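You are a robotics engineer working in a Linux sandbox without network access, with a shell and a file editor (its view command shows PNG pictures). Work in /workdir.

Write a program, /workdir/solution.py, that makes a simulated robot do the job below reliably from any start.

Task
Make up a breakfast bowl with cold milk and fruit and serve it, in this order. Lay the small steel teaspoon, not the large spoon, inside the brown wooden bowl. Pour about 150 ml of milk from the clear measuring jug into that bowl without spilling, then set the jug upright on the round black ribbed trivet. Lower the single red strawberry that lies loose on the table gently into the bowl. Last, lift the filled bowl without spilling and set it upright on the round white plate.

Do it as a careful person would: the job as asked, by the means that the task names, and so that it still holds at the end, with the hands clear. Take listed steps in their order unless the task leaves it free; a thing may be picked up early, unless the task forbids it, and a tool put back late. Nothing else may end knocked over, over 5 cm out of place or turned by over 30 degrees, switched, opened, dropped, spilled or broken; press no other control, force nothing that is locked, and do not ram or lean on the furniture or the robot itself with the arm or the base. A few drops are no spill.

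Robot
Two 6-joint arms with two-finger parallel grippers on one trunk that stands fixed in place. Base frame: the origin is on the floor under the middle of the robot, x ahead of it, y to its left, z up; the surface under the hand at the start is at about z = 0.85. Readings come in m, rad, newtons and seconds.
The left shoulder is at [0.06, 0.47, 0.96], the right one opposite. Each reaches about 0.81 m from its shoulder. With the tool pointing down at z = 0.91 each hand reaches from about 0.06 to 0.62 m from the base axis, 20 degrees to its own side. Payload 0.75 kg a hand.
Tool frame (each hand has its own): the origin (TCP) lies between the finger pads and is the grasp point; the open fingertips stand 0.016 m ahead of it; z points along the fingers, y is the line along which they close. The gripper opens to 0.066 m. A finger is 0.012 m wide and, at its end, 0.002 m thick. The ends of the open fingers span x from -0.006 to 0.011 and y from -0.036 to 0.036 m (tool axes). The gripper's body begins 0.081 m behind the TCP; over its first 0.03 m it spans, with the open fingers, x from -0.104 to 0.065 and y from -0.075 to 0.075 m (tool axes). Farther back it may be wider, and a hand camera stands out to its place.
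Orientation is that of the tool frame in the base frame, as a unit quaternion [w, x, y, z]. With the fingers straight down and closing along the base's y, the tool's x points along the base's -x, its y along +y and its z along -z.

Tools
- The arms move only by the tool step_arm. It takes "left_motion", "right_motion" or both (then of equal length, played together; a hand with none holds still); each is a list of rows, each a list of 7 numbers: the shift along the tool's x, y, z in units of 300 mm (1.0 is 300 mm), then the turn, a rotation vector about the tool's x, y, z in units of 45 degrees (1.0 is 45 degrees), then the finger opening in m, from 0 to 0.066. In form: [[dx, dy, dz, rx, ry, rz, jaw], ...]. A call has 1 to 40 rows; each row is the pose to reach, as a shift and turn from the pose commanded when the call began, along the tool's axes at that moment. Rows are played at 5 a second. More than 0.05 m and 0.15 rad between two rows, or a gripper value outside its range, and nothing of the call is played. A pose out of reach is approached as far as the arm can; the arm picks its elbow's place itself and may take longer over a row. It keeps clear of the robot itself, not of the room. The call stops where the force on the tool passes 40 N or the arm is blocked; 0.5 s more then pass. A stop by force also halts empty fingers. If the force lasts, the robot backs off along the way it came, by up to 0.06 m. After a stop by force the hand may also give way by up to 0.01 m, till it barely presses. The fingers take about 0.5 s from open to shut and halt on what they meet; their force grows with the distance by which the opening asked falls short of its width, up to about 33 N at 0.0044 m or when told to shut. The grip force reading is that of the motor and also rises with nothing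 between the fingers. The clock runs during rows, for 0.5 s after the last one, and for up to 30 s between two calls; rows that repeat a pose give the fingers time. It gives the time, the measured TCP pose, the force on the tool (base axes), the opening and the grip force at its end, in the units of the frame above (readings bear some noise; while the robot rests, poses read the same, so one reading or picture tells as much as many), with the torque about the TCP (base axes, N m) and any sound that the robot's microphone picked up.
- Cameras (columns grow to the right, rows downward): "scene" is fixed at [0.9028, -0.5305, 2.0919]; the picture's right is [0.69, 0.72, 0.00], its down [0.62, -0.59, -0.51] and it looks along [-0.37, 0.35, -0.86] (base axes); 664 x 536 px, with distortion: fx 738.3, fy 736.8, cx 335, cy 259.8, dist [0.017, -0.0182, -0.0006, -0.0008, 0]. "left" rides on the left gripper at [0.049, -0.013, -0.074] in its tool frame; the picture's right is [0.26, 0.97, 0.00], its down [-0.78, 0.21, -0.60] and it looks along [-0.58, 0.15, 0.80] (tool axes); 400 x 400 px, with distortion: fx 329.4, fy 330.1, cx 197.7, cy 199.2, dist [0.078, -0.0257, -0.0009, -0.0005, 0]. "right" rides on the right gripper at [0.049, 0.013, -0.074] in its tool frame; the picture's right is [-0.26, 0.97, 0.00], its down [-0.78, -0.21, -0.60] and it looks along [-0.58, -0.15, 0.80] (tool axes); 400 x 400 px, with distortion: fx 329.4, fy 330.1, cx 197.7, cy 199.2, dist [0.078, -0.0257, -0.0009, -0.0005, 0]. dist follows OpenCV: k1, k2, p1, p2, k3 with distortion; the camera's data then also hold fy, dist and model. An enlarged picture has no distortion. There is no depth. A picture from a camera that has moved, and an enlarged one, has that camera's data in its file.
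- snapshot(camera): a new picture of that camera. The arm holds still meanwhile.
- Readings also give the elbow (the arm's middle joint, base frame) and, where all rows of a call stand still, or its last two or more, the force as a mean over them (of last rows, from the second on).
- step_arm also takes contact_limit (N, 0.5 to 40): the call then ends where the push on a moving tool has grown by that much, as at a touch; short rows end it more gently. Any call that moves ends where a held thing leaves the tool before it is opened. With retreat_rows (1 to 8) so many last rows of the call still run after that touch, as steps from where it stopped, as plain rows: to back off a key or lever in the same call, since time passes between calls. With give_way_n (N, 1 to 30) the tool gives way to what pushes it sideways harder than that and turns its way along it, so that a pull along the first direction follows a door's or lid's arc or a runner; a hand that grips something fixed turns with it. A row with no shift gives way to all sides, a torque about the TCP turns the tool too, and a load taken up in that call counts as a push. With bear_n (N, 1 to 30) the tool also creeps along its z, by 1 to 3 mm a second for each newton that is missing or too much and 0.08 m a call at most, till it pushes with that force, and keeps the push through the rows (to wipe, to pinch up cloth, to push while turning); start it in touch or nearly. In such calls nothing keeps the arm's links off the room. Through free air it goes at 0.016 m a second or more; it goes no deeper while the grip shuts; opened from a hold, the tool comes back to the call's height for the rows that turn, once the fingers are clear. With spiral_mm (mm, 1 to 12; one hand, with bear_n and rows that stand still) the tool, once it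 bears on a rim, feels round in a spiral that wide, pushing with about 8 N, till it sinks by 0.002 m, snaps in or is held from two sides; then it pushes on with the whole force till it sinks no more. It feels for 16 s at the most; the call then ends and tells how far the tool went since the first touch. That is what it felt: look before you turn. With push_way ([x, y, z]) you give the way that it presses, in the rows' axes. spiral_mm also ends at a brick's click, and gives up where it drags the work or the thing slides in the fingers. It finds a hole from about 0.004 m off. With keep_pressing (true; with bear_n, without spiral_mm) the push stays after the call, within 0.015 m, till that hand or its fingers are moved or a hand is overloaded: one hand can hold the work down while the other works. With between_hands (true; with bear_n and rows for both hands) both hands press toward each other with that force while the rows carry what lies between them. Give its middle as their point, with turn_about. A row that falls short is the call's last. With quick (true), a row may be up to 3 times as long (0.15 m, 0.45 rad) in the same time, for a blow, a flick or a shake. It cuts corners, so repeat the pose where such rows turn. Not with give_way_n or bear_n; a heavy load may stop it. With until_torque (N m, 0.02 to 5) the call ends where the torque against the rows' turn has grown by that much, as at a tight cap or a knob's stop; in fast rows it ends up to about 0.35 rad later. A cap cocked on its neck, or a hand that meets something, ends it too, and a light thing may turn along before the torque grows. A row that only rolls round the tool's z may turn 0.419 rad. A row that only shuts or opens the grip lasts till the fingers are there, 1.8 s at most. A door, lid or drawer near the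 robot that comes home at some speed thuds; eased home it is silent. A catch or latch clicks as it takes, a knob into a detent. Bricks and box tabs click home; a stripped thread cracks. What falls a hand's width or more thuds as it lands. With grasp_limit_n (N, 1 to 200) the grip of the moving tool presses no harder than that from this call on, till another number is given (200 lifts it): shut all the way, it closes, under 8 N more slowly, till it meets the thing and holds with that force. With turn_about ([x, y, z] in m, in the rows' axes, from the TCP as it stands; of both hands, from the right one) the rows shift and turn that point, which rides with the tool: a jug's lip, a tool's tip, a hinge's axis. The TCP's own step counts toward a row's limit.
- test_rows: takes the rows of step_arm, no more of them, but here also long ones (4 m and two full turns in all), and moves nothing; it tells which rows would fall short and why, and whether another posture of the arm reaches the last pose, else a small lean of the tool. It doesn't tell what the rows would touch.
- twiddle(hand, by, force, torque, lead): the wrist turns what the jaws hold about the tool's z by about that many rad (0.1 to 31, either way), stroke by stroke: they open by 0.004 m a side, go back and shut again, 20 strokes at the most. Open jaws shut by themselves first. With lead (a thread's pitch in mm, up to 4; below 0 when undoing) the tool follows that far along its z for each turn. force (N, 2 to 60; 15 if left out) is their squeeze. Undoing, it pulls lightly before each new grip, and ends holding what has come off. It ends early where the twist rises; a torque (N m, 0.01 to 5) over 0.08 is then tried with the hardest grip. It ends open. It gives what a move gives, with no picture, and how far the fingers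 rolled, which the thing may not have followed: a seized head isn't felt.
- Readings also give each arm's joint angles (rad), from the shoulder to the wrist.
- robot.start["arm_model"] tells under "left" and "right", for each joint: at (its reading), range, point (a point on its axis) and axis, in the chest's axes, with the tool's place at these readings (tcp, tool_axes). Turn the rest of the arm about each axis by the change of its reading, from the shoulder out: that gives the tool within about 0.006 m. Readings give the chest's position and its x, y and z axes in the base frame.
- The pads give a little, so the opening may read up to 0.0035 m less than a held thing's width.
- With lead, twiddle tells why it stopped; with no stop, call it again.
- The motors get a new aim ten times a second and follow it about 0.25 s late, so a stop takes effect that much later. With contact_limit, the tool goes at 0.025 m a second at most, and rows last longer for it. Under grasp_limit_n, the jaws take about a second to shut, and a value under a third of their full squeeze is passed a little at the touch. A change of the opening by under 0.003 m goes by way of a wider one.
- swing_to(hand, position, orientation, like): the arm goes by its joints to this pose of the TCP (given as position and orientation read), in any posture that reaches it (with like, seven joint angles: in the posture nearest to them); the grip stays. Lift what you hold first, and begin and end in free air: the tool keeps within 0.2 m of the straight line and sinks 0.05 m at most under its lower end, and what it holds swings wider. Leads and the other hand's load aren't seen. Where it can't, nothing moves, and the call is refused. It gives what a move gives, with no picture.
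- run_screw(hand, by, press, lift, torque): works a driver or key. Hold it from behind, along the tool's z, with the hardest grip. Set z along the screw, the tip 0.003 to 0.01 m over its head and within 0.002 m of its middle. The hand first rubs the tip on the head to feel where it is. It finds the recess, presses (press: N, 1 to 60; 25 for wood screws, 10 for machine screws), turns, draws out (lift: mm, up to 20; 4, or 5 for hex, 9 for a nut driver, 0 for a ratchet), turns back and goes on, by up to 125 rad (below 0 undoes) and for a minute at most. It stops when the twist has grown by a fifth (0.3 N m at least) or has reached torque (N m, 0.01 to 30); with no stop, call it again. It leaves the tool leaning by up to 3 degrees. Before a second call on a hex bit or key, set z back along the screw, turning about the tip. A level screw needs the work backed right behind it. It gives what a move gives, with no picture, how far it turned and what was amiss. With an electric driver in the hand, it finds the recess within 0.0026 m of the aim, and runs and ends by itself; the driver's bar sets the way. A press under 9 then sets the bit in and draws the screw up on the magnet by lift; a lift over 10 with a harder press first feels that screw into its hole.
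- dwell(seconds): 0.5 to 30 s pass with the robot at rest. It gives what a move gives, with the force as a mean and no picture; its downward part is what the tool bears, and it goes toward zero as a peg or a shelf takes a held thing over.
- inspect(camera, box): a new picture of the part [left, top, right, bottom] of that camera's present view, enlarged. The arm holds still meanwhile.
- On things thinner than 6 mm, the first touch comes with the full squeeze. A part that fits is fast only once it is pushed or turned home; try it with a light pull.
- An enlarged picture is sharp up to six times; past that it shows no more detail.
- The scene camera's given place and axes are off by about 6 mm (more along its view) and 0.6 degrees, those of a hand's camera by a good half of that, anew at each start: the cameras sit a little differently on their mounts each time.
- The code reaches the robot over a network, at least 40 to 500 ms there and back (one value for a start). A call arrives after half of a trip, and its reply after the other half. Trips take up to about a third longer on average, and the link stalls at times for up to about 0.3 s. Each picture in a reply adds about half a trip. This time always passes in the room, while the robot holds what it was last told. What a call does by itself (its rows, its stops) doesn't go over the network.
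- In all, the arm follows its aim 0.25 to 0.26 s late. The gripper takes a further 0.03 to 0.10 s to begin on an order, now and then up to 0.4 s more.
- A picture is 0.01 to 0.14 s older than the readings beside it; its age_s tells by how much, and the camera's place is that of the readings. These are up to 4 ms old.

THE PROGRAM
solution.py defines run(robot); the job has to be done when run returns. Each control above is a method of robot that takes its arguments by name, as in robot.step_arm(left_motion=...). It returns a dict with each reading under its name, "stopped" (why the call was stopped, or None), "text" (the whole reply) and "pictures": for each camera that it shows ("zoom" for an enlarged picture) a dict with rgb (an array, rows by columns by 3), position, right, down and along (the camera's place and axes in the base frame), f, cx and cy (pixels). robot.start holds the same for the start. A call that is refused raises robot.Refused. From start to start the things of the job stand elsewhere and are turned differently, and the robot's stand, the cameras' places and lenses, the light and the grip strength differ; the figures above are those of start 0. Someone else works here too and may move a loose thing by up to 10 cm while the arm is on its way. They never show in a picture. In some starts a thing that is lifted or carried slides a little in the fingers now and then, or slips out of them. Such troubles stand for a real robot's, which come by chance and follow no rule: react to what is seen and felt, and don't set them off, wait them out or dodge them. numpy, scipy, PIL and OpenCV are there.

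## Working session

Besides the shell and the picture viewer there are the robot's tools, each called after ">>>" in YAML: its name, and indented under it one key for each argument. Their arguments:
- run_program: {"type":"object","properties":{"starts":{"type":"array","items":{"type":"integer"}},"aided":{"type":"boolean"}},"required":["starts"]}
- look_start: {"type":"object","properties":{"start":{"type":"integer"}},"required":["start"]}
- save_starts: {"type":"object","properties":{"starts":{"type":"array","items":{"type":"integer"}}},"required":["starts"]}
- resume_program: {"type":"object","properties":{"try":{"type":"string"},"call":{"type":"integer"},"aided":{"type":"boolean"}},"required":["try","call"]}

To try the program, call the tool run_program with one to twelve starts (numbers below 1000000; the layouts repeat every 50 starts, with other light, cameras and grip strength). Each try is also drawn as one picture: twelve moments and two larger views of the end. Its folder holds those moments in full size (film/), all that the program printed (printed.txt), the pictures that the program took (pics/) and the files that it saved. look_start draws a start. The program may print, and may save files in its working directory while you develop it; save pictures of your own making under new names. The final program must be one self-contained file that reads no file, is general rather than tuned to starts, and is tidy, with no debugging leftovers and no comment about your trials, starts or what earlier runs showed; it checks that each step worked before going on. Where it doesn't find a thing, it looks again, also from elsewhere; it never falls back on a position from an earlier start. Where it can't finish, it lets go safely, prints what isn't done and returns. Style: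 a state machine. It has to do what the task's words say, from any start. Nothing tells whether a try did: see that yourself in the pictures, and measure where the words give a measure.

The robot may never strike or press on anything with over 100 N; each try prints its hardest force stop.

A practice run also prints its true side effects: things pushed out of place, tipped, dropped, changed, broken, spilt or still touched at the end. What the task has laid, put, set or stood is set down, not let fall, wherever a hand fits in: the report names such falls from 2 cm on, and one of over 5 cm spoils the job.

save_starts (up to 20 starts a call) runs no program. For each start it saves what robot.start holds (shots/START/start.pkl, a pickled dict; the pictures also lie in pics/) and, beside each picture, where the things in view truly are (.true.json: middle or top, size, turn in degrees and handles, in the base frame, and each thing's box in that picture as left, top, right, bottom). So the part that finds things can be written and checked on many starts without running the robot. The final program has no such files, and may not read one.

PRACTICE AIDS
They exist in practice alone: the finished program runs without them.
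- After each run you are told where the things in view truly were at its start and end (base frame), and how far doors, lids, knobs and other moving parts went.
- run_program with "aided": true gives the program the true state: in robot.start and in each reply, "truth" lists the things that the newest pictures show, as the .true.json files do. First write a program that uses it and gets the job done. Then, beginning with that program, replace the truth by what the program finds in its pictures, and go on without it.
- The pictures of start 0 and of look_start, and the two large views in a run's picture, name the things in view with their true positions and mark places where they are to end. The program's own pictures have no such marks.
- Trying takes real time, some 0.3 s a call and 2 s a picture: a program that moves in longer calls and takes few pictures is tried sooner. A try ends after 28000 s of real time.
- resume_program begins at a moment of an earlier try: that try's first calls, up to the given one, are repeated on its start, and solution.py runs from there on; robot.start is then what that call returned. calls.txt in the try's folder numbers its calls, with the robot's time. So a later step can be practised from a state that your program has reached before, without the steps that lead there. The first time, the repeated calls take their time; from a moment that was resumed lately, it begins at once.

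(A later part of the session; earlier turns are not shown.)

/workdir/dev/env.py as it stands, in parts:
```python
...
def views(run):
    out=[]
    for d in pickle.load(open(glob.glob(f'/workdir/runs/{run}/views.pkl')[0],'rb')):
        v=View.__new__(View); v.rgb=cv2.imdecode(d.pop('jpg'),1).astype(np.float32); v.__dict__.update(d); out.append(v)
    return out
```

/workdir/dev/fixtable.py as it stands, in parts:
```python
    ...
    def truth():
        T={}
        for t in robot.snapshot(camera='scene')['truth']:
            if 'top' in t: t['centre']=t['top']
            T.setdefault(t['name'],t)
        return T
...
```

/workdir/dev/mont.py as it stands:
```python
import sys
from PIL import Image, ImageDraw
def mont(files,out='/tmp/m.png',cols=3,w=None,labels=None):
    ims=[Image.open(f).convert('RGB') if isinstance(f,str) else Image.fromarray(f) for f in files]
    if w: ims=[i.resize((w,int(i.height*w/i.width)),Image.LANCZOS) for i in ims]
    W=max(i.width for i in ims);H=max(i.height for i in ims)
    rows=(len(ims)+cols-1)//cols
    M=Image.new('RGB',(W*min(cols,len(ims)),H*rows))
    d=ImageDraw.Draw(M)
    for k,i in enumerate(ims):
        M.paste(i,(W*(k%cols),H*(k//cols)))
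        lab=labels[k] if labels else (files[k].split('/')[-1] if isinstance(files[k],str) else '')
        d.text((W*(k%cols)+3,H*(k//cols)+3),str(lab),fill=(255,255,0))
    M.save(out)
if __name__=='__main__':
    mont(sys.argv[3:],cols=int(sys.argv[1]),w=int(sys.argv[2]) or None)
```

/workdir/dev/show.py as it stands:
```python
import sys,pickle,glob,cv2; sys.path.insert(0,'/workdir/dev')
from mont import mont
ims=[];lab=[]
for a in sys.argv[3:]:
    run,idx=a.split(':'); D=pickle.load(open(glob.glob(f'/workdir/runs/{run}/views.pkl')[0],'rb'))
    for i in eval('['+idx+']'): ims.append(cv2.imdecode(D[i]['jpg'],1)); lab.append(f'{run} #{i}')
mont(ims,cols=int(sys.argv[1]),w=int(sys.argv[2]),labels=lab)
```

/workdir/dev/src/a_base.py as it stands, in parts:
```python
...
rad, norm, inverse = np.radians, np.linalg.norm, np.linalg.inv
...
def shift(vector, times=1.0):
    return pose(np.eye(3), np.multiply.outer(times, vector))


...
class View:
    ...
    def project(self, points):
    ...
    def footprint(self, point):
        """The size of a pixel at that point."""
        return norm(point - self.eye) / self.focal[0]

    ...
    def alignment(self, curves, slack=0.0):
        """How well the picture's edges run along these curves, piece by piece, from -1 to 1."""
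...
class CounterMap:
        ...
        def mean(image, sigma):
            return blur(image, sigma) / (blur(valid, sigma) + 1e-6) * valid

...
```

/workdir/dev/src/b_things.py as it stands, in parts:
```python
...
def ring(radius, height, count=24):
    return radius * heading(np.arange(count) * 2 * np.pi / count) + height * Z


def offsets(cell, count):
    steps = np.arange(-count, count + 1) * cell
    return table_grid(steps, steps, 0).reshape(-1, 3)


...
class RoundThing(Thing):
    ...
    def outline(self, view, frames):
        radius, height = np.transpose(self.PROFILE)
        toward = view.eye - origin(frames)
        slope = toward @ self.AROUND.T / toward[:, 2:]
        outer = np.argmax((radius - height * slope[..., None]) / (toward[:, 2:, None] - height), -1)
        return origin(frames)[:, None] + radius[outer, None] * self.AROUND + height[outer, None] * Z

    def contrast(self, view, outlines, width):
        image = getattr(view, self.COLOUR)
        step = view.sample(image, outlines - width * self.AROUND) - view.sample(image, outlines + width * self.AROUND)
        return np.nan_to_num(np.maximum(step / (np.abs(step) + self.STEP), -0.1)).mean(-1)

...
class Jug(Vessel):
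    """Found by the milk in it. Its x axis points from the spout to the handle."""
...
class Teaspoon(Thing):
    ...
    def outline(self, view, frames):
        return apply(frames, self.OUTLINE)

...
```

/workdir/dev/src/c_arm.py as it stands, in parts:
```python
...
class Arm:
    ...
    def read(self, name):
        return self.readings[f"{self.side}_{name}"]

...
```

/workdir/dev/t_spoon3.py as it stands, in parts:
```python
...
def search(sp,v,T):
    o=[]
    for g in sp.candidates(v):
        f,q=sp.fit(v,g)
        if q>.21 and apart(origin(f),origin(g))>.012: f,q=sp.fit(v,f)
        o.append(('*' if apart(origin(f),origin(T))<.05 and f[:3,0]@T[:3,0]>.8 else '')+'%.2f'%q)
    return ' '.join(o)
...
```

```bash
cd /workdir && awk '/== TAKE_BOWL/,0' runs/034_start1111/log.txt | grep -v "look\|present\|   fit" | cut -c1-150 | awk '/opening/{printf "o%s ",$NF;next} /step/{printf "s ";next}{print}' | head -120
```

```text
== TAKE_BOWL 337.5 cpu 67.5199 wall 1402.2358
   plan 0.4937 right lean 37.9748 cam up -0.5727 [ 0.631  0.453  1.389  0.526  0.849 -1.265]
s    gone? #115 true-est [-18 6 1] yaw 178 tilt 0/0.0
s s s s    gone? #117 true-est [-18 6 1] yaw 178 tilt 0/0.0
s s    gone? #119 true-est [-18 6 1] yaw 178 tilt 0/0.0
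   at grasp [-0.7 0.5 0.7 | 0.1 -0.1 0.1]
   width 0.0062 21.7
o0.006 s o0.0064 s    lifted #120 true-est [-25 7 -10] yaw 178 tilt 9/0.5 0.0064
== SERVE 367.4 cpu 70.5378 wall 1485.4188
   carry 0.2824 height 0.0396
   hang 0.0201 1.0187 0.1551 [-9.1 0.4 -15.5 | 0.4 8.0 -0.0]
o0.0064 s TROUBLE the wooden bowl slid in the fingers
   picture 122
== SERVE 370.9 cpu 71.2147 wall 1500.8268
   carry 0.2894 height 0.0409
   hang 0.002 1.0489 0.0 [0.0 0.0 -2.0 | 0.0 0.0 0.0]
o0.0 TROUBLE the wooden bowl slipped out of the fingers
   picture 124
== CHECK_BOWL 374.1 cpu 71.7367 wall 1523.5422
STOP stopped in row 1 (right hand): the held thing left the tool; the commanded pose is now the measured one [] [-1.4, -1.7, -0.3] 0.0
s == TAKE_BOWL 384.3 cpu 72.0064 wall 1565.1615
   plan 0.3276 right lean 22.0768 cam up 0.3011 [ 0.559  0.397  1.358  0.068  1.04  -2.664]
s s    gone? #129 true-est [-18 5 1] yaw 178 tilt 0/0.0
s s s s s s    gone? #131 true-est [-18 5 1] yaw 178 tilt 0/0.0
s s    gone? #133 true-est [-18 5 1] yaw 178 tilt 0/0.0
   at grasp [0.2 0.8 -0.1 | 0.4 0.0 0.2]
   width 0.0062 22.4
o0.006 s o0.0062 s    lifted #134 true-est [-15 -1 -9] yaw 177 tilt 8/0.2 0.0062
== SERVE 420.9 cpu 74.8903 wall 1644.9397
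   carry 0.2553 height 0.0415
   hang 0.0192 0.7993 0.3612 [0.8 -10.8 -13.7 | -10.0 -0.8 0.0]
o0.0062 s TROUBLE the wooden bowl slid in the fingers
   picture 136
== SERVE 424.6 cpu 75.5042 wall 1662.5205
   carry 0.3301 height 0.0417
   hang 0.0031 1.0667 0.0 [0.1 -2.1 -2.5 | -2.0 -0.1 0.0]
o0.0062    part [0.9 -1.4 3.1 | 0.4 -0.2 0.1] bend 1.4077
   hang 0.006 1.0441 0.0397 [0.0 0.0 -6.0 | 0.0 0.0 0.0]
o0.0057    part [-1.0 -1.6 4.4 | 0.8 -0.1 -0.5] bend 1.7031
   hang 0.022 0.9607 0.076 [0.0 0.0 -22.0 | 0.0 0.0 0.0]
o0.0057 s o0.0062 s o0.0064 s o0.0064 s TROUBLE the wooden bowl slid in the fingers
   picture 140
== SERVE 437.1 cpu 76.8559 wall 1706.459
   carry 0.1759 height 0.0482
   hang 0.0141 0.9249 0.0386 [-2.3 -5.2 -12.9 | -3.6 1.6 -0.0]
o0.0064    part [1.3 1.0 -4.9 | -0.3 0.6 -0.2] bend 1.7025
   hang 0.0169 0.9574 0.0457 [-2.6 -5.1 -14.9 | -3.6 1.8 -0.0]
o0.0067    part [0.2 -1.9 0.6 | 0.3 -0.1 -0.1] bend 1.7586
   hang 0.0144 1.035 0.1062 [-3.1 -4.8 -12.9 | -3.4 2.2 0.0]
o0.0067    part [-0.7 -2.8 2.6 | 0.3 -0.4 -0.6] bend 1.8118
   hang 0.0166 1.0981 0.1146 [-3.5 -4.5 -14.9 | -3.2 2.5 0.0]
   brought #145 true-est [-16 -1 6] yaw 180 tilt 7/0.5 0.0067
   gone? #147 true-est [-17 1 0] yaw 85 tilt 0/0.0
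o0.0067 s o0.0067 s o0.0067 s       down [0.2 1.0 14.4 | 0.1 -0.1 0.5] 0 [1.1, 0.9, 5.2]
o0.0067 s       down [-0.1 -0.4 9.5 | -0.1 -0.0 -0.3] 0 [-1.4, -1.8, 1.7]
o0.0067 s       down [-0.3 -0.1 4.9 | -0.2 0.1 -0.1] 0 [0.9, 1.2, 4.4]
o0.0067 s       down [0.1 0.4 0.4 | 0.2 -0.3 -0.2] 0 [1.6, 2.9, 4.8]
o0.0062 s       down [-0.1 -0.0 -3.5 | 0.2 0.1 -0.0] 0 [-0.2, 0.8, 4.5]
o0.006 s       down [0.1 0.6 -7.4 | 0.2 0.1 -0.1] 0 [2.1, -1.3, 6.0]
o0.0057 s       down [-0.5 1.2 -10.5 | 0.2 0.1 0.4] 0 [1.6, 0.4, 6.6]
o0.0055 s       down [0.5 -0.0 -12.9 | -0.2 -0.1 0.2] 0.0006 [0.9, -1.4, 6.2]
o0.0053 s       down [1.5 -1.5 -14.9 | 0.2 -0.3 -0.3] 0.0017 [0.8, 0.0, 9.5]
o0.0053 s       down [1.7 -2.2 -16.4 | 0.0 -0.9 -0.4] 0.0031 [1.0, -3.3, 13.3]
   set down #148 true-est [-17 8 17] yaw -179 tilt 4/0.9
s    opened [-10.7 -4.5 12.3 | 0.0 0.6 0.2] #149 true-est [-15 10 15] yaw -179 tilt 0/0.9
== CHECK_BOWL 464.1 cpu 78.9986 wall 1797.2473
s 
```

```bash
cd /workdir && for f in $(grep -l "bowl slipped\|jug slipped" runs/0*/log.txt); do echo "## $f"; grep -v "look\|present\|   fit\|opening\|step\|gone" $f | grep -B5 "bowl slipped\|jug slipped" | cut -c1-130; done; python3 dev/show.py 4 400 034_start1111:120,122,124,126
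```

```text
## runs/011_start2/log.txt
   width 0.0097 33.0
   lifted #37 true-est [12 -18 -20] yaw -5 tilt 4/0.4 0.0097
== POUR 140.6 cpu 16.6776
   carry 0.1992
STOP stopped in row 12 (left hand): the held thing left the tool; the commanded pose is now the measured one [] [18.3, -8.0, -2.4]
TROUBLE the jug slipped out of the fingers
## runs/015_start139/log.txt
   width 0.0055 33.3
   lifted #104 true-est [-5 -9 -6] yaw 175 tilt 5/0.2 0.005
== SERVE 357.0 cpu 46.6836 wall 1708.2618
   carry 0.3612 height 0.0442
STOP stopped in row 10 (right hand): the held thing left the tool; the commanded pose is now the measured one [] [-11.5, -13.6, -4
TROUBLE the wooden bowl slipped out of the fingers
## runs/018_start138/log.txt
   hang 0.0132 0.6179 0.0062 [-7.7 0.4 -10.7 | 0.2 4.0 -0.0]
   part [0.1 -2.3 3.5 | -0.8 -0.0 -0.1] bend 2.0467
   hang 0.0091 0.5605 0.0 [-7.7 -0.5 -6.6 | -0.2 4.0 0.0]
   part [-1.5 1.4 0.8 | -0.9 0.6 -0.1] bend 2.0739
   hang 0.0158 0.5857 0.0304 [-7.6 -2.1 -12.5 | -1.1 3.8 0.0]
TROUBLE the jug slipped out of the fingers
## runs/019_start128/log.txt
   part [-0.2 -0.7 -4.3 | 0.5 -0.2 -0.1] bend 1.5749
   hang 0.01 0.5656 0.0483 [0.0 0.0 -10.0 | 0.0 0.0 0.0]
   part [-0.1 0.2 4.5 | -1.3 0.2 -0.0] bend 1.7309
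   hang 0.0127 0.4904 0.0118 [-2.6 -2.8 -11.3 | -1.5 1.3 -0.0]
STOP stopped in row 13 (left hand): the held thing left the tool; the commanded pose is now the measured one [] [18.4, -11.6, 1.4]
TROUBLE the jug slipped out of the fingers
## runs/019_start130/log.txt
   part [1.1 -1.3 3.6 | 0.7 -0.0 -0.3] bend 1.3417
   hang 0.0 1.1494 0.0 [0.0 0.0 0.0 | 0.0 0.0 0.0]
   part [-0.4 -0.7 4.9 | 1.2 -0.6 -0.1] bend 1.7511
   hang 0.0 1.0962 0.0 [0.0 0.0 0.0 | 0.0 0.0 0.0]
STOP stopped in row 7 (right hand): the held thing left the tool; the commanded pose is now the measured one [] [-11.2, -7.2, -4.5
TROUBLE the wooden bowl slipped out of the fingers
## runs/022_start215/log.txt
   carry 0.9307 height 0.0416
   hang 0.0116 0.9205 0.0 [0.3 -6.8 -8.4 | -4.0 -0.2 -0.0]
   part [0.4 -1.7 3.3 | -0.1 -0.7 -0.2] bend 1.9251
   hang 0.0452 0.6825 0.3467 [-6.5 -16.5 -37.2 | -9.3 3.7 0.0]
STOP stopped in row 10 (left hand): the held thing left the tool; the commanded pose is now the measured one [] [1.0, -8.7, 4.5] 0
TROUBLE the jug slipped out of the fingers
## runs/034_start1111/log.txt
TROUBLE the wooden bowl slid in the fingers
   picture 122
== SERVE 370.9 cpu 71.2147 wall 1500.8268
   carry 0.2894 height 0.0409
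   hang 0.002 1.0489 0.0 [0.0 0.0 -2.0 | 0.0 0.0 0.0]
TROUBLE the wooden bowl slipped out of the fingers
```

View /tmp/m.png

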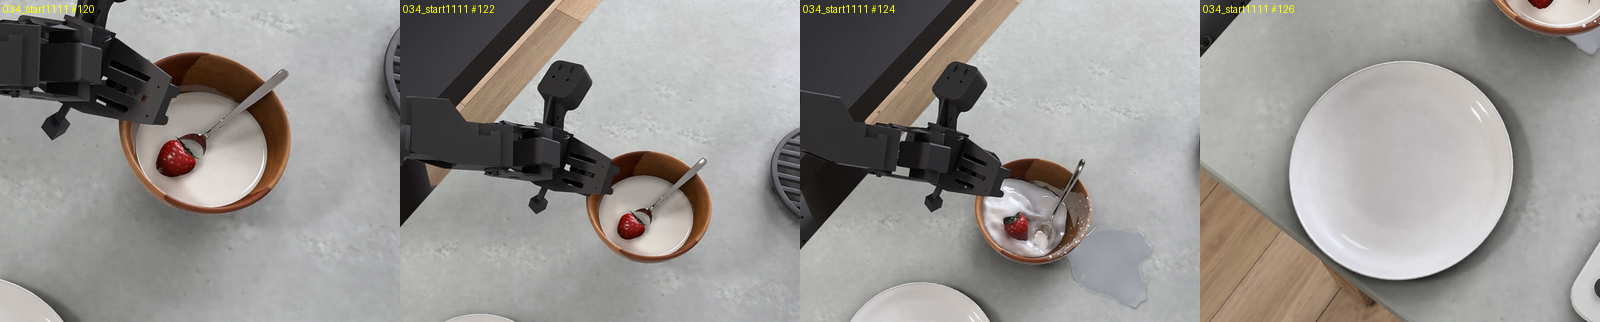

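```bash
cd /workdir && cat > dev/t_rest.py <<'EOF'
exec(open('/workdir/dev/env.py').read())
import re
ims=[];lab=[]
for run in sorted(glob.glob('runs/034_*')):
    run=run.split('/')[1]; V=views(run); log=open(f'runs/{run}/log.txt').read()
    out=[]
    F=re.findall(r'fit jug scene (\S+) \[(.*?)\] .*?#(\d+)',log)
    F=[(float(a),np.array(b.split(),float),int(c)) for a,b,c in F if float(a)>.42]
    for (sure,p,k),ml in ((F[0],250),(F[-1],100)):
        v=V[k]; j=Jug(); best=(-9,)
        places=p+offsets(.0005,8)
        for lv in np.arange(.012,.045,.0003):
            sc=v.alignment(places[:,None]+ring(0.0478+.062*lv,lv,64)).mean(1)+v.alignment(places[:,None]+ring(*Jug.RIM,64)).mean(1)
            j.PROFILE=[(0.048,.005),(0.0478+.062*lv,lv)]
            sc+=j.contrast(v,j.outline(v,shift(places)),.0007)
            best=max(best,(sc.max(),lv))
        out.append(best[1])
    uv=v.project(p+.03*Z); h=int(.075/v.footprint(p)); ims.append(cv2.getRectSubPix(v.rgb.astype(np.uint8),(2*h,2*h),tuple(map(float,uv))))
    said=re.search(r'about (\d+)',open(f'runs/{run}/printed.txt').read())[1]
    vol=lambda lv: 1e6*np.pi*np.mean((.0478+.062*np.linspace(.005,lv))**2)*(lv-.005)
    print(run,'jug level mm %.1f -> %.1f'%(out[0]*1000,out[1]*1000),'ml %.0f -> %.0f'%(vol(out[0]),vol(out[1])),'left jug %.0f'%(vol(out[0])-vol(out[1])),'bowl est',said); lab.append(run+' '+said)
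mont(ims,cols=4,w=420,labels=lab)
print(V[-1].truth['measuring jug'])
EOF
python3 dev/t_rest.py
```

```text
034_start1005 jug level mm 39.3 -> 22.5 ml 261 -> 130 left jug 130 bowl est 155
034_start1033 jug level mm 38.4 -> 19.8 ml 253 -> 110 left jug 144 bowl est 159
034_start1049 jug level mm 39.6 -> 24.3 ml 263 -> 144 left jug 119 bowl est 155
034_start1059 jug level mm 34.5 -> 17.7 ml 223 -> 94 left jug 129 bowl est 144
034_start1062 jug level mm 38.7 -> 20.7 ml 256 -> 116 left jug 139 bowl est 153
034_start1067 jug level mm 37.2 -> 22.2 ml 244 -> 128 left jug 116 bowl est 151
034_start1106 jug level mm 38.7 -> 24.0 ml 256 -> 142 left jug 114 bowl est 153
034_start1111 jug level mm 34.8 -> 20.1 ml 225 -> 112 left jug 113 bowl est 157
034_start1117 jug level mm 38.1 -> 18.3 ml 251 -> 98 left jug 153 bowl est 151
034_start1134 jug level mm 41.1 -> 25.5 ml 275 -> 153 left jug 122 bowl est 151
034_start1195 jug level mm 38.4 -> 21.0 ml 253 -> 119 left jug 135 bowl est 155
034_start213 jug level mm 37.5 -> 18.6 ml 246 -> 101 left jug 146 bowl est 159
{'name': 'measuring jug', 'centre': [0.633, 0.205, 0.94], 'size': [0.173, 0.12, 0.145], 'yaw': 89.0, 'tilt': 0, 'foot_top_z': [0.868, 1.013], 'handles': [[0.634, 0.285, 0.948]]}
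```

View /tmp/m.png

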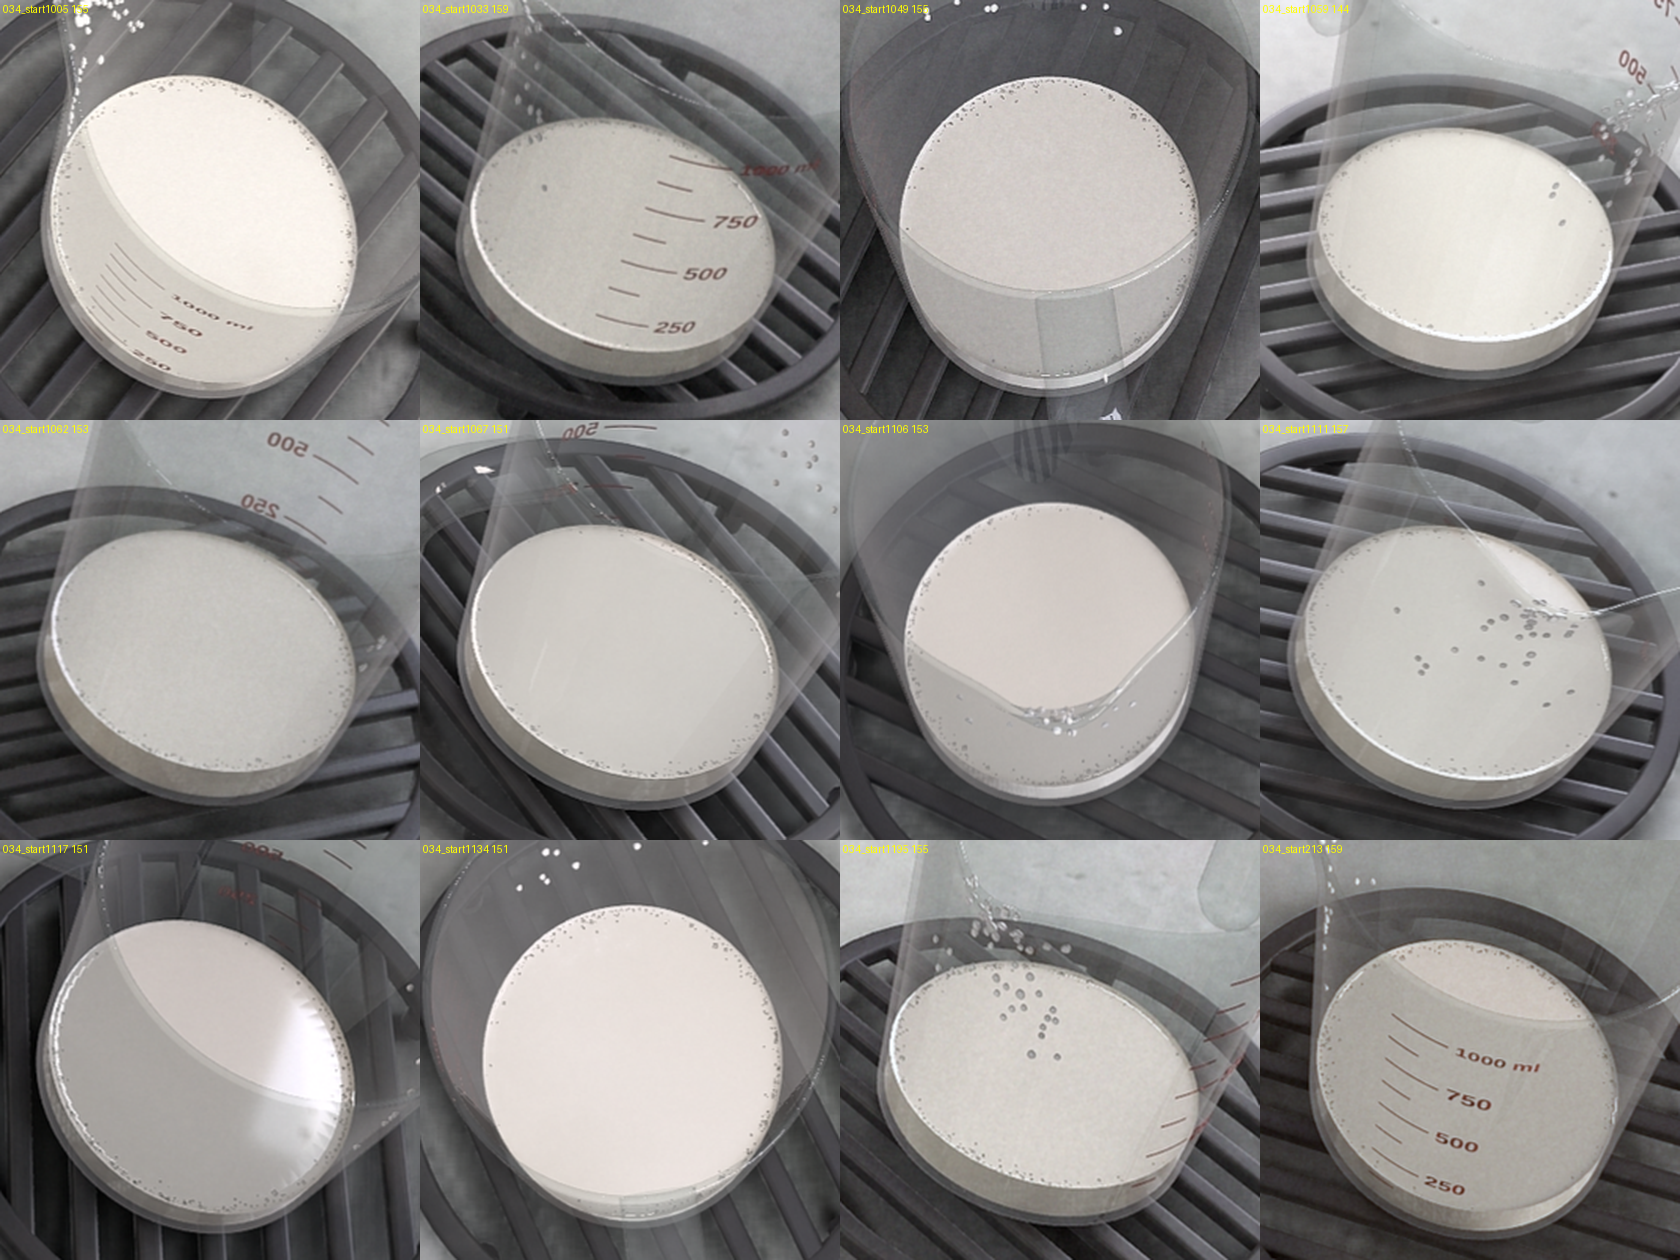

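```bash
cd /workdir && for s in 1195 1059 1033 1134; do echo $s $(grep dwell runs/034_start$s/calls.txt) $(grep -m1 "   pour" runs/034_start$s/log.txt | cut -c1-40); done; cat > solution.py <<'EOF'
import numpy as np
from scipy.spatial.transform import Rotation as R
def run(robot):
    S = dict(robot.start)
    def true(name):
        return [t for t in robot.snapshot(camera="scene")["truth"] if t["name"] == name and "centre" in t][0]
    side = "left" if S["left_opening"] < 0.03 else "right"
    jug, bowl = true("measuring jug"), true("wooden bowl")
    back = np.subtract(jug["centre"], bowl["centre"]) * (1, 1, 0); back /= np.linalg.norm(back)
    axis = np.cross(back, (0, 0, 1))
    def go(d, w, n):
        M = R.from_quat(np.roll(S[side + "_orientation"], -1)).as_matrix()
        rows = [[*(M.T @ d * k / n / 0.3), *(M.T @ w * k / n / 45), 0.0] for k in range(1, n + 1)]
        S.update(robot.step_arm(**{side + "_motion": np.array(rows).tolist()}))
    go(np.array([0, 0, 0.02]), -5 * axis, 8)
    go(0.16 * back, 0 * axis, 25)
    go(-0.04 * back + (0, 0, 0.0), 35 * axis, 35)
    go(-0.04 * back + (0, 0, 0.0), 30 * axis, 35)
    robot.dwell(seconds=6)
    print(true("measuring jug"))
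EOF
```

```text
1195 152 205.5 s dwell pour 52.5 ml 0 t 183.2 #57 true-est [
1059 145 206.6 s dwell pour 52.5 ml 0 t 177.6 #50 true-est [
1033 188 261.5 s dwell pour 52.5 ml 0 t 225.4 #63 true-est [
1134 147 217.7 s dwell pour 52.5 ml 0 t 190.2 #50 true-est [
```

>>> resume_program:
  try: "034_start1195"
  call: 152
  aided: true

```text
start 1195: the program ran to its end; ended at 235 s after 8 calls; force stops 0; side effects: measuring jug tipped; spilled 111 ml or g; measuring jug is still touched; something was spilt; picture: runs/035_start1195/film.png
truly, at the start (base frame, m): teaspoon middle [0.323, -0.082, 0.857], turned 103.0 degrees; wooden bowl middle [0.483, -0.027, 0.882], turned -107.0 degrees; measuring jug middle [0.438, 0.288, 0.922], turned 144.0 degrees; trivet top [0.684, 0.211, 0.868], turned 12.0 degrees; strawberry middle [0.311, -0.287, 0.863], turned -122.0 degrees; side plate middle [0.555, -0.302, 0.86], turned -94.0 degrees
truly, at the end (base frame, m): teaspoon middle [0.509, -0.021, 0.894], turned -164.0 degrees; wooden bowl middle [0.483, -0.027, 0.882], turned -107.0 degrees; measuring jug middle [0.479, 0.277, 1.028], turned -88.0 degrees; trivet top [0.684, 0.211, 0.868], turned 12.0 degrees; strawberry middle [0.311, -0.287, 0.863], turned -122.0 degrees; side plate middle [0.555, -0.302, 0.86], turned -94.0 degrees; trivet middle [0.684, 0.211, 0.859], turned 12.0 degrees; kitchen scale tare button middle [0.714, -0.305, 0.869], slid to -0.0 (shut 0.0, open 0.002)
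truly, parts that move: kitchen scale tare button slides from 0 (shut) to 2 (open) mm: -0 at the start, -0 to -0 on the way, -0 at the end; left hot plate heat dial turns from 210 (shut) to 0 (open) degrees: 210 at the start, 210 to 210 on the way, 210 at the end
{'name': 'measuring jug', 'centre': [0.479, 0.277, 1.028], 'size': [0.173, 0.12, 0.145], 'yaw': -88.0, 'tilt': 112, 'foot_top_z': [0.92, 1.135], 'handles': [[0.481, 0.241, 1.1]]}
```

>>> resume_program:
  try: "034_start1059"
  call: 145
  aided: true

```text
start 1059: the program ran to its end; ended at 237 s after 8 calls; force stops 0; side effects: measuring jug tipped; spilled 98 ml or g; measuring jug is still touched; something was spilt; picture: runs/036_start1059/film.png
truly, at the start (base frame, m): teaspoon middle [0.311, -0.078, 0.857], turned -100.0 degrees; wooden bowl middle [0.514, -0.011, 0.882], turned -123.0 degrees; measuring jug middle [0.359, 0.206, 0.922], turned 22.0 degrees; trivet top [0.612, 0.286, 0.868], turned -163.0 degrees; strawberry middle [0.305, -0.262, 0.863], turned 76.0 degrees; side plate middle [0.512, -0.282, 0.86], turned 166.0 degrees
truly, at the end (base frame, m): teaspoon middle [0.524, 0.006, 0.892], turned -122.0 degrees; wooden bowl middle [0.514, -0.011, 0.882], turned -123.0 degrees; measuring jug middle [0.442, 0.293, 1.03], turned -71.0 degrees; trivet top [0.612, 0.286, 0.868], turned -163.0 degrees; strawberry middle [0.305, -0.262, 0.863], turned 76.0 degrees; side plate middle [0.512, -0.282, 0.86], turned 166.0 degrees; kitchen scale tare button middle [0.714, -0.305, 0.869], slid to -0.0 (shut 0.0, open 0.002); trivet middle [0.612, 0.286, 0.859], turned -163.0 degrees; kitchen scale middle [0.8, -0.25, 0.859], turned -90.0 degrees
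truly, parts that move: kitchen scale tare button slides from 0 (shut) to 2 (open) mm: -0 at the start, -0 to -0 on the way, -0 at the end; left hot plate heat dial turns from 210 (shut) to 0 (open) degrees: 210 at the start, 210 to 210 on the way, 210 at the end
{'name': 'measuring jug', 'centre': [0.442, 0.293, 1.03], 'size': [0.173, 0.12, 0.145], 'yaw': -71.0, 'tilt': 110, 'foot_top_z': [0.921, 1.139], 'handles': [[0.453, 0.26, 1.103]]}
```

>>> resume_program:
  try: "034_start1134"
  call: 147
  aided: true

```text
start 1134: the program ran to its end; ended at 248 s after 8 calls; force stops 0; side effects: measuring jug tipped; spilled 114 ml or g; measuring jug is still touched; something was spilt; picture: runs/037_start1134/film.png
truly, at the start (base frame, m): teaspoon middle [0.28, -0.011, 0.857], turned -74.0 degrees; wooden bowl middle [0.446, -0.011, 0.882], turned -10.0 degrees; measuring jug middle [0.309, 0.211, 0.922], turned 52.0 degrees; trivet top [0.535, 0.24, 0.868], turned -98.0 degrees; strawberry middle [0.251, -0.206, 0.863], turned 163.0 degrees; side plate middle [0.426, -0.319, 0.86], turned -120.0 degrees; trivet middle [0.535, 0.24, 0.859], turned -98.0 degrees
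truly, at the end (base frame, m): teaspoon middle [0.441, 0.012, 0.893], turned -77.0 degrees; wooden bowl middle [0.446, -0.011, 0.882], turned -10.0 degrees; measuring jug middle [0.61, 0.254, 1.03], turned -129.0 degrees; trivet top [0.535, 0.24, 0.868], turned -98.0 degrees; strawberry middle [0.251, -0.206, 0.863], turned 163.0 degrees; side plate middle [0.426, -0.319, 0.86], turned -120.0 degrees; trivet middle [0.535, 0.24, 0.859], turned -98.0 degrees; kitchen scale tare button middle [0.664, -0.305, 0.869], slid to -0.0 (shut 0.0, open 0.002); enamel milk pot middle [0.943, 0.322, 0.9], turned -115.0 degrees; left hot plate heat dial middle [0.878, -0.04, 0.893], turned to 210.0 degrees (shut 210.0, open 0.0)
truly, parts that move: kitchen scale tare button slides from 0 (shut) to 2 (open) mm: -0 at the start, -0 to -0 on the way, -0 at the end; left hot plate heat dial turns from 210 (shut) to 0 (open) degrees: 210 at the start, 210 to 210 on the way, 210 at the end
{'name': 'measuring jug', 'centre': [0.61, 0.254, 1.03], 'size': [0.173, 0.12, 0.145], 'yaw': -130.0, 'tilt': 111, 'foot_top_z': [0.92, 1.14], 'handles': [[0.588, 0.226, 1.102]]}
```

```bash
cd /workdir && grep " 18[23]\.. s" runs/034_start1195/calls.txt
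```

```text
124 183.2 s step_arm
125 183.3 s inspect
126 183.4 s snapshot
```

```bash
cd /workdir && grep " 177\.. s" runs/034_start1059/calls.txt; grep " 190\.. s" runs/034_start1134/calls.txt
```

```text
111 177.6 s step_arm
112 177.8 s inspect
116 190.2 s step_arm
117 190.3 s inspect
118 190.6 s snapshot
```

>>> resume_program:
  try: "034_start1195"
  call: 124
  aided: true

```text
start 1195: the program ran to its end; ended at 213 s after 8 calls; force stops 0; side effects: measuring jug tipped; spilled 250 ml or g; measuring jug is still touched; something was spilt; picture: runs/038_start1195/film.png
truly, at the start (base frame, m): teaspoon middle [0.323, -0.082, 0.857], turned 103.0 degrees; wooden bowl middle [0.483, -0.027, 0.882], turned -107.0 degrees; measuring jug middle [0.438, 0.288, 0.922], turned 144.0 degrees; trivet top [0.684, 0.211, 0.868], turned 12.0 degrees; strawberry middle [0.311, -0.287, 0.863], turned -122.0 degrees; side plate middle [0.555, -0.302, 0.86], turned -94.0 degrees
truly, at the end (base frame, m): teaspoon middle [0.509, -0.021, 0.894], turned -164.0 degrees; wooden bowl middle [0.483, -0.027, 0.882], turned -107.0 degrees; measuring jug middle [0.48, 0.269, 1.025], turned -89.0 degrees; trivet top [0.684, 0.211, 0.868], turned 12.0 degrees; strawberry middle [0.311, -0.287, 0.863], turned -122.0 degrees; side plate middle [0.555, -0.302, 0.86], turned -94.0 degrees; trivet middle [0.684, 0.211, 0.859], turned 12.0 degrees; kitchen scale tare button middle [0.714, -0.305, 0.869], slid to -0.0 (shut 0.0, open 0.002)
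truly, parts that move: kitchen scale tare button slides from 0 (shut) to 2 (open) mm: -0 at the start, -0 to -0 on the way, -0 at the end; left hot plate heat dial turns from 210 (shut) to 0 (open) degrees: 210 at the start, 210 to 210 on the way, 210 at the end
{'name': 'measuring jug', 'centre': [0.48, 0.269, 1.025], 'size': [0.173, 0.12, 0.145], 'yaw': -89.0, 'tilt': 114, 'foot_top_z': [0.917, 1.134], 'handles': [[0.481, 0.229, 1.096]]}
```

>>> resume_program:
  try: "034_start1059"
  call: 111
  aided: true

```text
start 1059: the program ran to its end; ended at 208 s after 8 calls; force stops 0; side effects: measuring jug tipped; spilled 250 ml or g; measuring jug is still touched; something was spilt; picture: runs/039_start1059/film.png
truly, at the start (base frame, m): teaspoon middle [0.311, -0.078, 0.857], turned -100.0 degrees; wooden bowl middle [0.514, -0.011, 0.882], turned -123.0 degrees; measuring jug middle [0.359, 0.206, 0.922], turned 22.0 degrees; trivet top [0.612, 0.286, 0.868], turned -163.0 degrees; strawberry middle [0.305, -0.262, 0.863], turned 76.0 degrees; side plate middle [0.512, -0.282, 0.86], turned 166.0 degrees
truly, at the end (base frame, m): teaspoon middle [0.524, 0.006, 0.892], turned -122.0 degrees; wooden bowl middle [0.514, -0.011, 0.882], turned -123.0 degrees; measuring jug middle [0.443, 0.286, 1.032], turned -71.0 degrees; trivet top [0.612, 0.286, 0.868], turned -163.0 degrees; strawberry middle [0.305, -0.262, 0.863], turned 76.0 degrees; side plate middle [0.512, -0.282, 0.86], turned 166.0 degrees; kitchen scale tare button middle [0.714, -0.305, 0.869], slid to -0.0 (shut 0.0, open 0.002); trivet middle [0.612, 0.286, 0.859], turned -163.0 degrees; kitchen scale middle [0.8, -0.25, 0.859], turned -90.0 degrees
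truly, parts that move: kitchen scale tare button slides from 0 (shut) to 2 (open) mm: -0 at the start, -0 to -0 on the way, -0 at the end; left hot plate heat dial turns from 210 (shut) to 0 (open) degrees: 210 at the start, 210 to 210 on the way, 210 at the end
{'name': 'measuring jug', 'centre': [0.443, 0.286, 1.032], 'size': [0.173, 0.12, 0.145], 'yaw': -71.0, 'tilt': 114, 'foot_top_z': [0.922, 1.143], 'handles': [[0.455, 0.249, 1.103]]}
```

>>> resume_program:
  try: "034_start1134"
  call: 116
  aided: true

```text
start 1134: the program ran to its end; ended at 221 s after 8 calls; force stops 0; side effects: measuring jug tipped; spilled 250 ml or g; measuring jug is still touched; something was spilt; picture: runs/040_start1134/film.png
truly, at the start (base frame, m): teaspoon middle [0.28, -0.011, 0.857], turned -74.0 degrees; wooden bowl middle [0.446, -0.011, 0.882], turned -10.0 degrees; measuring jug middle [0.309, 0.211, 0.922], turned 52.0 degrees; trivet top [0.535, 0.24, 0.868], turned -98.0 degrees; strawberry middle [0.251, -0.206, 0.863], turned 163.0 degrees; side plate middle [0.426, -0.319, 0.86], turned -120.0 degrees; trivet middle [0.535, 0.24, 0.859], turned -98.0 degrees
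truly, at the end (base frame, m): teaspoon middle [0.441, 0.012, 0.893], turned -76.0 degrees; wooden bowl middle [0.446, -0.011, 0.882], turned -10.0 degrees; measuring jug middle [0.604, 0.252, 1.038], turned -125.0 degrees; trivet top [0.535, 0.24, 0.868], turned -98.0 degrees; strawberry middle [0.251, -0.206, 0.863], turned 163.0 degrees; side plate middle [0.426, -0.319, 0.86], turned -120.0 degrees; trivet middle [0.535, 0.24, 0.859], turned -98.0 degrees; kitchen scale tare button middle [0.664, -0.305, 0.869], slid to -0.0 (shut 0.0, open 0.002)
truly, parts that move: kitchen scale tare button slides from 0 (shut) to 2 (open) mm: -0 at the start, -0 to -0 on the way, -0 at the end; left hot plate heat dial turns from 210 (shut) to 0 (open) degrees: 210 at the start, 210 to 210 on the way, 210 at the end
{'name': 'measuring jug', 'centre': [0.604, 0.252, 1.038], 'size': [0.173, 0.12, 0.145], 'yaw': -125.0, 'tilt': 114, 'foot_top_z': [0.927, 1.148], 'handles': [[0.582, 0.22, 1.108]]}
```

```bash
cd /workdir && sed -i 's/print(true("measuring jug"))/print(true("measuring jug")["tilt"])/' solution.py; cp solution.py dev/probe_dump.py; for s in runs/034_*; do echo $s $(grep dwell $s/calls.txt); done; for s in 1195 1059 1134; do grep -B4 settled runs/034_start$s/log.txt | grep milk; done
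```

```text
runs/034_start1005 146 215.6 s dwell
runs/034_start1033 188 261.5 s dwell
runs/034_start1049 144 194.3 s dwell
runs/034_start1059 145 206.6 s dwell
runs/034_start1062 145 221.9 s dwell
runs/034_start1067 150 241.1 s dwell
runs/034_start1106 174 327.2 s dwell
runs/034_start1111 153 216.6 s dwell
runs/034_start1117 139 207.2 s dwell
runs/034_start1134 147 217.7 s dwell
runs/034_start1195 152 205.5 s dwell
runs/034_start213 193 307.4 s dwell
      milk 0.7692 [0.3 0.0 0.0 | 0.0 0.0 0.0] 0.7106 0.029
      milk 0.6698 [-4.0 -0.6 0.0 | 0.0 0.0 0.0] 0.6341 0.0292
      milk 0.4482 [0.0 0.0 0.0 | 0.0 0.0 0.0] 0.7188 0.0286
      milk 0.3732 [-0.3 2.7 0.0 | 0.0 0.0 0.0] 0.6088 0.0276
      milk 0.3972 [0.3 0.7 0.0 | 0.0 0.0 0.0] 0.36 0.0294
      milk 0.6502 [-3.3 -3.3 0.0 | 0.0 0.0 0.0] 0.5813 0.0288
```

>>> resume_program:
  try: "034_start1005"
  call: 146
  aided: true

```text
start 1005: the program ran to its end; ended at 247 s after 8 calls; force stops 0; side effects: measuring jug tipped; spilled 105 ml or g; measuring jug is still touched; something was spilt; picture: runs/041_start1005/film.png
truly, at the start (base frame, m): teaspoon middle [0.345, -0.006, 0.857], turned 117.0 degrees; wooden bowl middle [0.495, 0.006, 0.882], turned 2.0 degrees; measuring jug middle [0.388, 0.31, 0.922], turned -8.0 degrees; trivet top [0.67, 0.288, 0.868], turned 154.0 degrees; strawberry middle [0.294, -0.257, 0.863], turned 112.0 degrees; side plate middle [0.47, -0.247, 0.86], turned 150.0 degrees
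truly, at the end (base frame, m): teaspoon middle [0.515, -0.01, 0.893], turned 135.0 degrees; wooden bowl middle [0.495, 0.006, 0.882], turned 2.0 degrees; measuring jug middle [0.655, 0.278, 1.023], turned -121.0 degrees; trivet top [0.67, 0.288, 0.868], turned 154.0 degrees; strawberry middle [0.294, -0.257, 0.863], turned 112.0 degrees; side plate middle [0.47, -0.247, 0.86], turned 150.0 degrees; kitchen scale tare button middle [0.664, -0.255, 0.869], slid to -0.0 (shut 0.0, open 0.002); trivet middle [0.67, 0.288, 0.859], turned 154.0 degrees; kitchen scale middle [0.75, -0.2, 0.859], turned -90.0 degrees; right hot plate heat dial middle [0.878, -0.22, 0.893], turned to 210.0 degrees (shut 210.0, open 0.0); left hot plate heat dial middle [0.878, 0.01, 0.893], turned to 210.0 degrees (shut 210.0, open 0.0)
truly, parts that move: kitchen scale tare button slides from 0 (shut) to 2 (open) mm: -0 at the start, -0 to -0 on the way, -0 at the end; left hot plate heat dial turns from 210 (shut) to 0 (open) degrees: 210 at the start, 210 to 210 on the way, 210 at the end; right hot plate heat dial turns from 210 (shut) to 0 (open) degrees: 210 at the start, 210 to 210 on the way, 210 at the end
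111
```

>>> resume_program:
  try: "034_start1033"
  call: 188
  aided: true

```text
start 1033: the program ran to its end; ended at 292 s after 8 calls; force stops 0; side effects: measuring jug tipped; spilled 97 ml or g; measuring jug was dropped, not set down; something was spilt; picture: runs/042_start1033/film.png
truly, at the start (base frame, m): teaspoon middle [0.282, 0.102, 0.857], turned 2.0 degrees; wooden bowl middle [0.45, 0.057, 0.882], turned -90.0 degrees; measuring jug middle [0.325, 0.362, 0.922], turned 72.0 degrees; trivet top [0.561, 0.346, 0.868], turned 176.0 degrees; strawberry middle [0.296, -0.075, 0.863], turned -19.0 degrees; side plate middle [0.463, -0.151, 0.86], turned 7.0 degrees; trivet middle [0.561, 0.346, 0.859], turned 176.0 degrees
truly, at the end (base frame, m): teaspoon middle [0.445, 0.025, 0.895], turned 72.0 degrees; wooden bowl middle [0.45, 0.057, 0.882], turned -90.0 degrees; measuring jug middle [0.747, 0.187, 0.898], turned 49.0 degrees; trivet top [0.561, 0.346, 0.868], turned 176.0 degrees; strawberry middle [0.296, -0.075, 0.863], turned -19.0 degrees; side plate middle [0.463, -0.151, 0.86], turned 7.0 degrees; kitchen scale tare button middle [0.664, -0.205, 0.869], slid to -0.0 (shut 0.0, open 0.002); trivet middle [0.561, 0.346, 0.859], turned 176.0 degrees; kitchen scale middle [0.75, -0.15, 0.859], turned -90.0 degrees; left hot plate heat dial middle [0.878, 0.06, 0.893], turned to 210.0 degrees (shut 210.0, open 0.0)
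truly, parts that move: kitchen scale tare button slides from 0 (shut) to 2 (open) mm: -0 at the start, -0 to -0 on the way, -0 at the end; left hot plate heat dial turns from 210 (shut) to 0 (open) degrees: 210 at the start, 210 to 210 on the way, 210 at the end; right hot plate heat dial turns from 210 (shut) to 0 (open) degrees: 210 at the start, 210 to 210 on the way, 210 at the end
86
```

>>> resume_program:
  try: "034_start1049"
  call: 144
  aided: true

```text
start 1049: the program ran to its end; ended at 224 s after 8 calls; force stops 0; side effects: measuring jug tipped; spilled 115 ml or g; measuring jug is still touched; something was spilt; picture: runs/043_start1049/film.png
truly, at the start (base frame, m): teaspoon middle [0.251, -0.02, 0.857], turned -90.0 degrees; wooden bowl middle [0.442, -0.017, 0.882], turned -5.0 degrees; measuring jug middle [0.317, 0.24, 0.922], turned -3.0 degrees; trivet top [0.579, 0.316, 0.868], turned 31.0 degrees; strawberry middle [0.297, -0.061, 0.863], turned 89.0 degrees; side plate middle [0.405, -0.244, 0.86], turned 21.0 degrees
truly, at the end (base frame, m): teaspoon middle [0.469, -0.01, 0.894], turned -162.0 degrees; wooden bowl middle [0.442, -0.017, 0.882], turned -5.0 degrees; measuring jug middle [0.66, 0.192, 1.03], turned -141.0 degrees; trivet top [0.579, 0.316, 0.868], turned 31.0 degrees; strawberry middle [0.297, -0.061, 0.863], turned 89.0 degrees; side plate middle [0.405, -0.244, 0.86], turned 21.0 degrees; trivet middle [0.579, 0.316, 0.859], turned 31.0 degrees; left hot plate heat dial middle [0.878, -0.04, 0.893], turned to 210.0 degrees (shut 210.0, open 0.0); kitchen scale tare button middle [0.664, -0.305, 0.869], slid to -0.0 (shut 0.0, open 0.002); enamel milk pot middle [0.948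, 0.322, 0.9], turned -115.0 degrees
truly, parts that move: kitchen scale tare button slides from 0 (shut) to 2 (open) mm: -0 at the start, -0 to -0 on the way, -0 at the end; left hot plate heat dial turns from 210 (shut) to 0 (open) degrees: 210 at the start, 210 to 210 on the way, 210 at the end
111
```

>>> resume_program:
  try: "034_start1062"
  call: 145
  aided: true

```text
start 1062: the program ran to its end; ended at 252 s after 8 calls; force stops 0; side effects: measuring jug tipped; spilled 121 ml or g; measuring jug is still touched; something was spilt; picture: runs/044_start1062/film.png
truly, at the start (base frame, m): teaspoon middle [0.316, 0.003, 0.857], turned 75.0 degrees; wooden bowl middle [0.45, -0.039, 0.882], turned -90.0 degrees; measuring jug middle [0.328, 0.171, 0.922], turned 167.0 degrees; trivet top [0.549, 0.301, 0.868], turned -103.0 degrees; strawberry middle [0.297, -0.201, 0.863], turned -152.0 degrees; side plate middle [0.43, -0.239, 0.86], turned -90.0 degrees; trivet middle [0.549, 0.301, 0.859], turned -103.0 degrees
truly, at the end (base frame, m): teaspoon middle [0.437, -0.019, 0.893], turned -61.0 degrees; wooden bowl middle [0.45, -0.039, 0.882], turned -90.0 degrees; measuring jug middle [0.164, 0.048, 1.03], turned -15.0 degrees; trivet top [0.549, 0.301, 0.868], turned -103.0 degrees; strawberry middle [0.297, -0.201, 0.863], turned -152.0 degrees; side plate middle [0.43, -0.239, 0.86], turned -90.0 degrees; kitchen scale middle [0.75, -0.25, 0.859], turned -90.0 degrees
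truly, parts that move: kitchen scale tare button slides from 0 (shut) to 2 (open) mm: -0 at the start, -0 to -0 on the way, -0 at the end; left hot plate heat dial turns from 210 (shut) to 0 (open) degrees: 210 at the start, 210 to 210 on the way, 210 at the end
110
```

>>> resume_program:
  try: "034_start1067"
  call: 150
  aided: true

```text
start 1067: the program ran to its end; ended at 273 s after 8 calls; force stops 0; side effects: measuring jug tipped; spilled 110 ml or g; measuring jug is still touched; something was spilt; picture: runs/045_start1067/film.png
truly, at the start (base frame, m): teaspoon middle [0.319, -0.044, 0.857], turned 21.0 degrees; wooden bowl middle [0.488, 0.025, 0.882], turned -91.0 degrees; measuring jug middle [0.29, 0.163, 0.922], turned -87.0 degrees; trivet top [0.609, 0.279, 0.868], turned 3.0 degrees; strawberry middle [0.254, -0.227, 0.863], turned 141.0 degrees; side plate middle [0.477, -0.229, 0.86], turned 106.0 degrees
truly, at the end (base frame, m): teaspoon middle [0.503, 0.046, 0.893], turned -121.0 degrees; wooden bowl middle [0.488, 0.025, 0.882], turned -91.0 degrees; measuring jug middle [0.219, -0.131, 1.03], turned 30.0 degrees; trivet top [0.609, 0.279, 0.868], turned 3.0 degrees; strawberry middle [0.254, -0.227, 0.863], turned 141.0 degrees; side plate middle [0.477, -0.229, 0.86], turned 106.0 degrees; kitchen scale tare button middle [0.664, -0.255, 0.869], slid to -0.0 (shut 0.0, open 0.002); kitchen scale middle [0.75, -0.2, 0.859], turned -90.0 degrees
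truly, parts that move: kitchen scale tare button slides from 0 (shut) to 2 (open) mm: -0 at the start, -0 to -0 on the way, -0 at the end; left hot plate heat dial turns from 210 (shut) to 0 (open) degrees: 210 at the start, 210 to 210 on the way, 210 at the end; right hot plate heat dial turns from 210 (shut) to 0 (open) degrees: 210 at the start, 210 to 210 on the way, 210 at the end
111
```

>>> resume_program:
  try: "034_start1106"
  call: 174
  aided: true

```text
start 1106: the program ran to its end; ended at 360 s after 8 calls; force stops 0; side effects: measuring jug tipped; spilled 110 ml or g; measuring jug is still touched; something was spilt; picture: runs/046_start1106/film.png
truly, at the start (base frame, m): teaspoon middle [0.269, 0.011, 0.857], turned 114.0 degrees; wooden bowl middle [0.416, 0.0, 0.882], turned -90.0 degrees; measuring jug middle [0.324, 0.24, 0.922], turned -138.0 degrees; trivet top [0.599, 0.207, 0.868], turned 103.0 degrees; strawberry middle [0.248, -0.247, 0.863], turned -96.0 degrees; side plate middle [0.396, -0.2, 0.86], turned -90.0 degrees; trivet middle [0.599, 0.207, 0.859], turned 103.0 degrees
truly, at the end (base frame, m): teaspoon middle [0.415, -0.025, 0.894], turned 90.0 degrees; wooden bowl middle [0.416, 0.0, 0.882], turned -90.0 degrees; measuring jug middle [0.106, -0.021, 1.028], turned 20.0 degrees; trivet top [0.599, 0.207, 0.868], turned 103.0 degrees; strawberry middle [0.248, -0.247, 0.863], turned -96.0 degrees; side plate middle [0.396, -0.2, 0.86], turned -90.0 degrees; kitchen scale tare button middle [0.664, -0.305, 0.869], slid to -0.0 (shut 0.0, open 0.002); kitchen scale middle [0.75, -0.25, 0.859], turned -90.0 degrees
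truly, parts that move: kitchen scale tare button slides from 0 (shut) to 2 (open) mm: -0 at the start, -0 to -0 on the way, -0 at the end
111
```

>>> resume_program:
  try: "034_start1111"
  call: 153
  aided: true

```text
start 1111: the program ran to its end; ended at 247 s after 8 calls; force stops 0; side effects: measuring jug tipped; spilled 104 ml or g; measuring jug is still touched; something was spilt; teaspoon was let fall 3 cm into its place; picture: runs/047_start1111/film.png
truly, at the start (base frame, m): teaspoon middle [0.317, -0.046, 0.857], turned -120.0 degrees; wooden bowl middle [0.561, -0.03, 0.882], turned 178.0 degrees; measuring jug middle [0.347, 0.26, 0.922], turned 117.0 degrees; trivet top [0.731, 0.206, 0.868], turned -161.0 degrees; strawberry middle [0.338, -0.22, 0.863], turned 93.0 degrees; side plate middle [0.509, -0.319, 0.86], turned 85.0 degrees
truly, at the end (base frame, m): teaspoon middle [0.568, -0.007, 0.893], turned -107.0 degrees; wooden bowl middle [0.561, -0.03, 0.882], turned 178.0 degrees; measuring jug middle [0.578, 0.272, 1.041], turned -103.0 degrees; trivet top [0.731, 0.206, 0.868], turned -161.0 degrees; side plate middle [0.509, -0.319, 0.86], turned 85.0 degrees; trivet middle [0.731, 0.206, 0.859], turned -161.0 degrees; kitchen scale tare button middle [0.714, -0.305, 0.869], slid to -0.0 (shut 0.0, open 0.002); kitchen scale middle [0.8, -0.25, 0.859], turned -90.0 degrees
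truly, parts that move: kitchen scale tare button slides from 0 (shut) to 2 (open) mm: -0 at the start, -0 to -0 on the way, -0 at the end; left hot plate heat dial turns from 210 (shut) to 0 (open) degrees: 210 at the start, 210 to 210 on the way, 210 at the end
108
```

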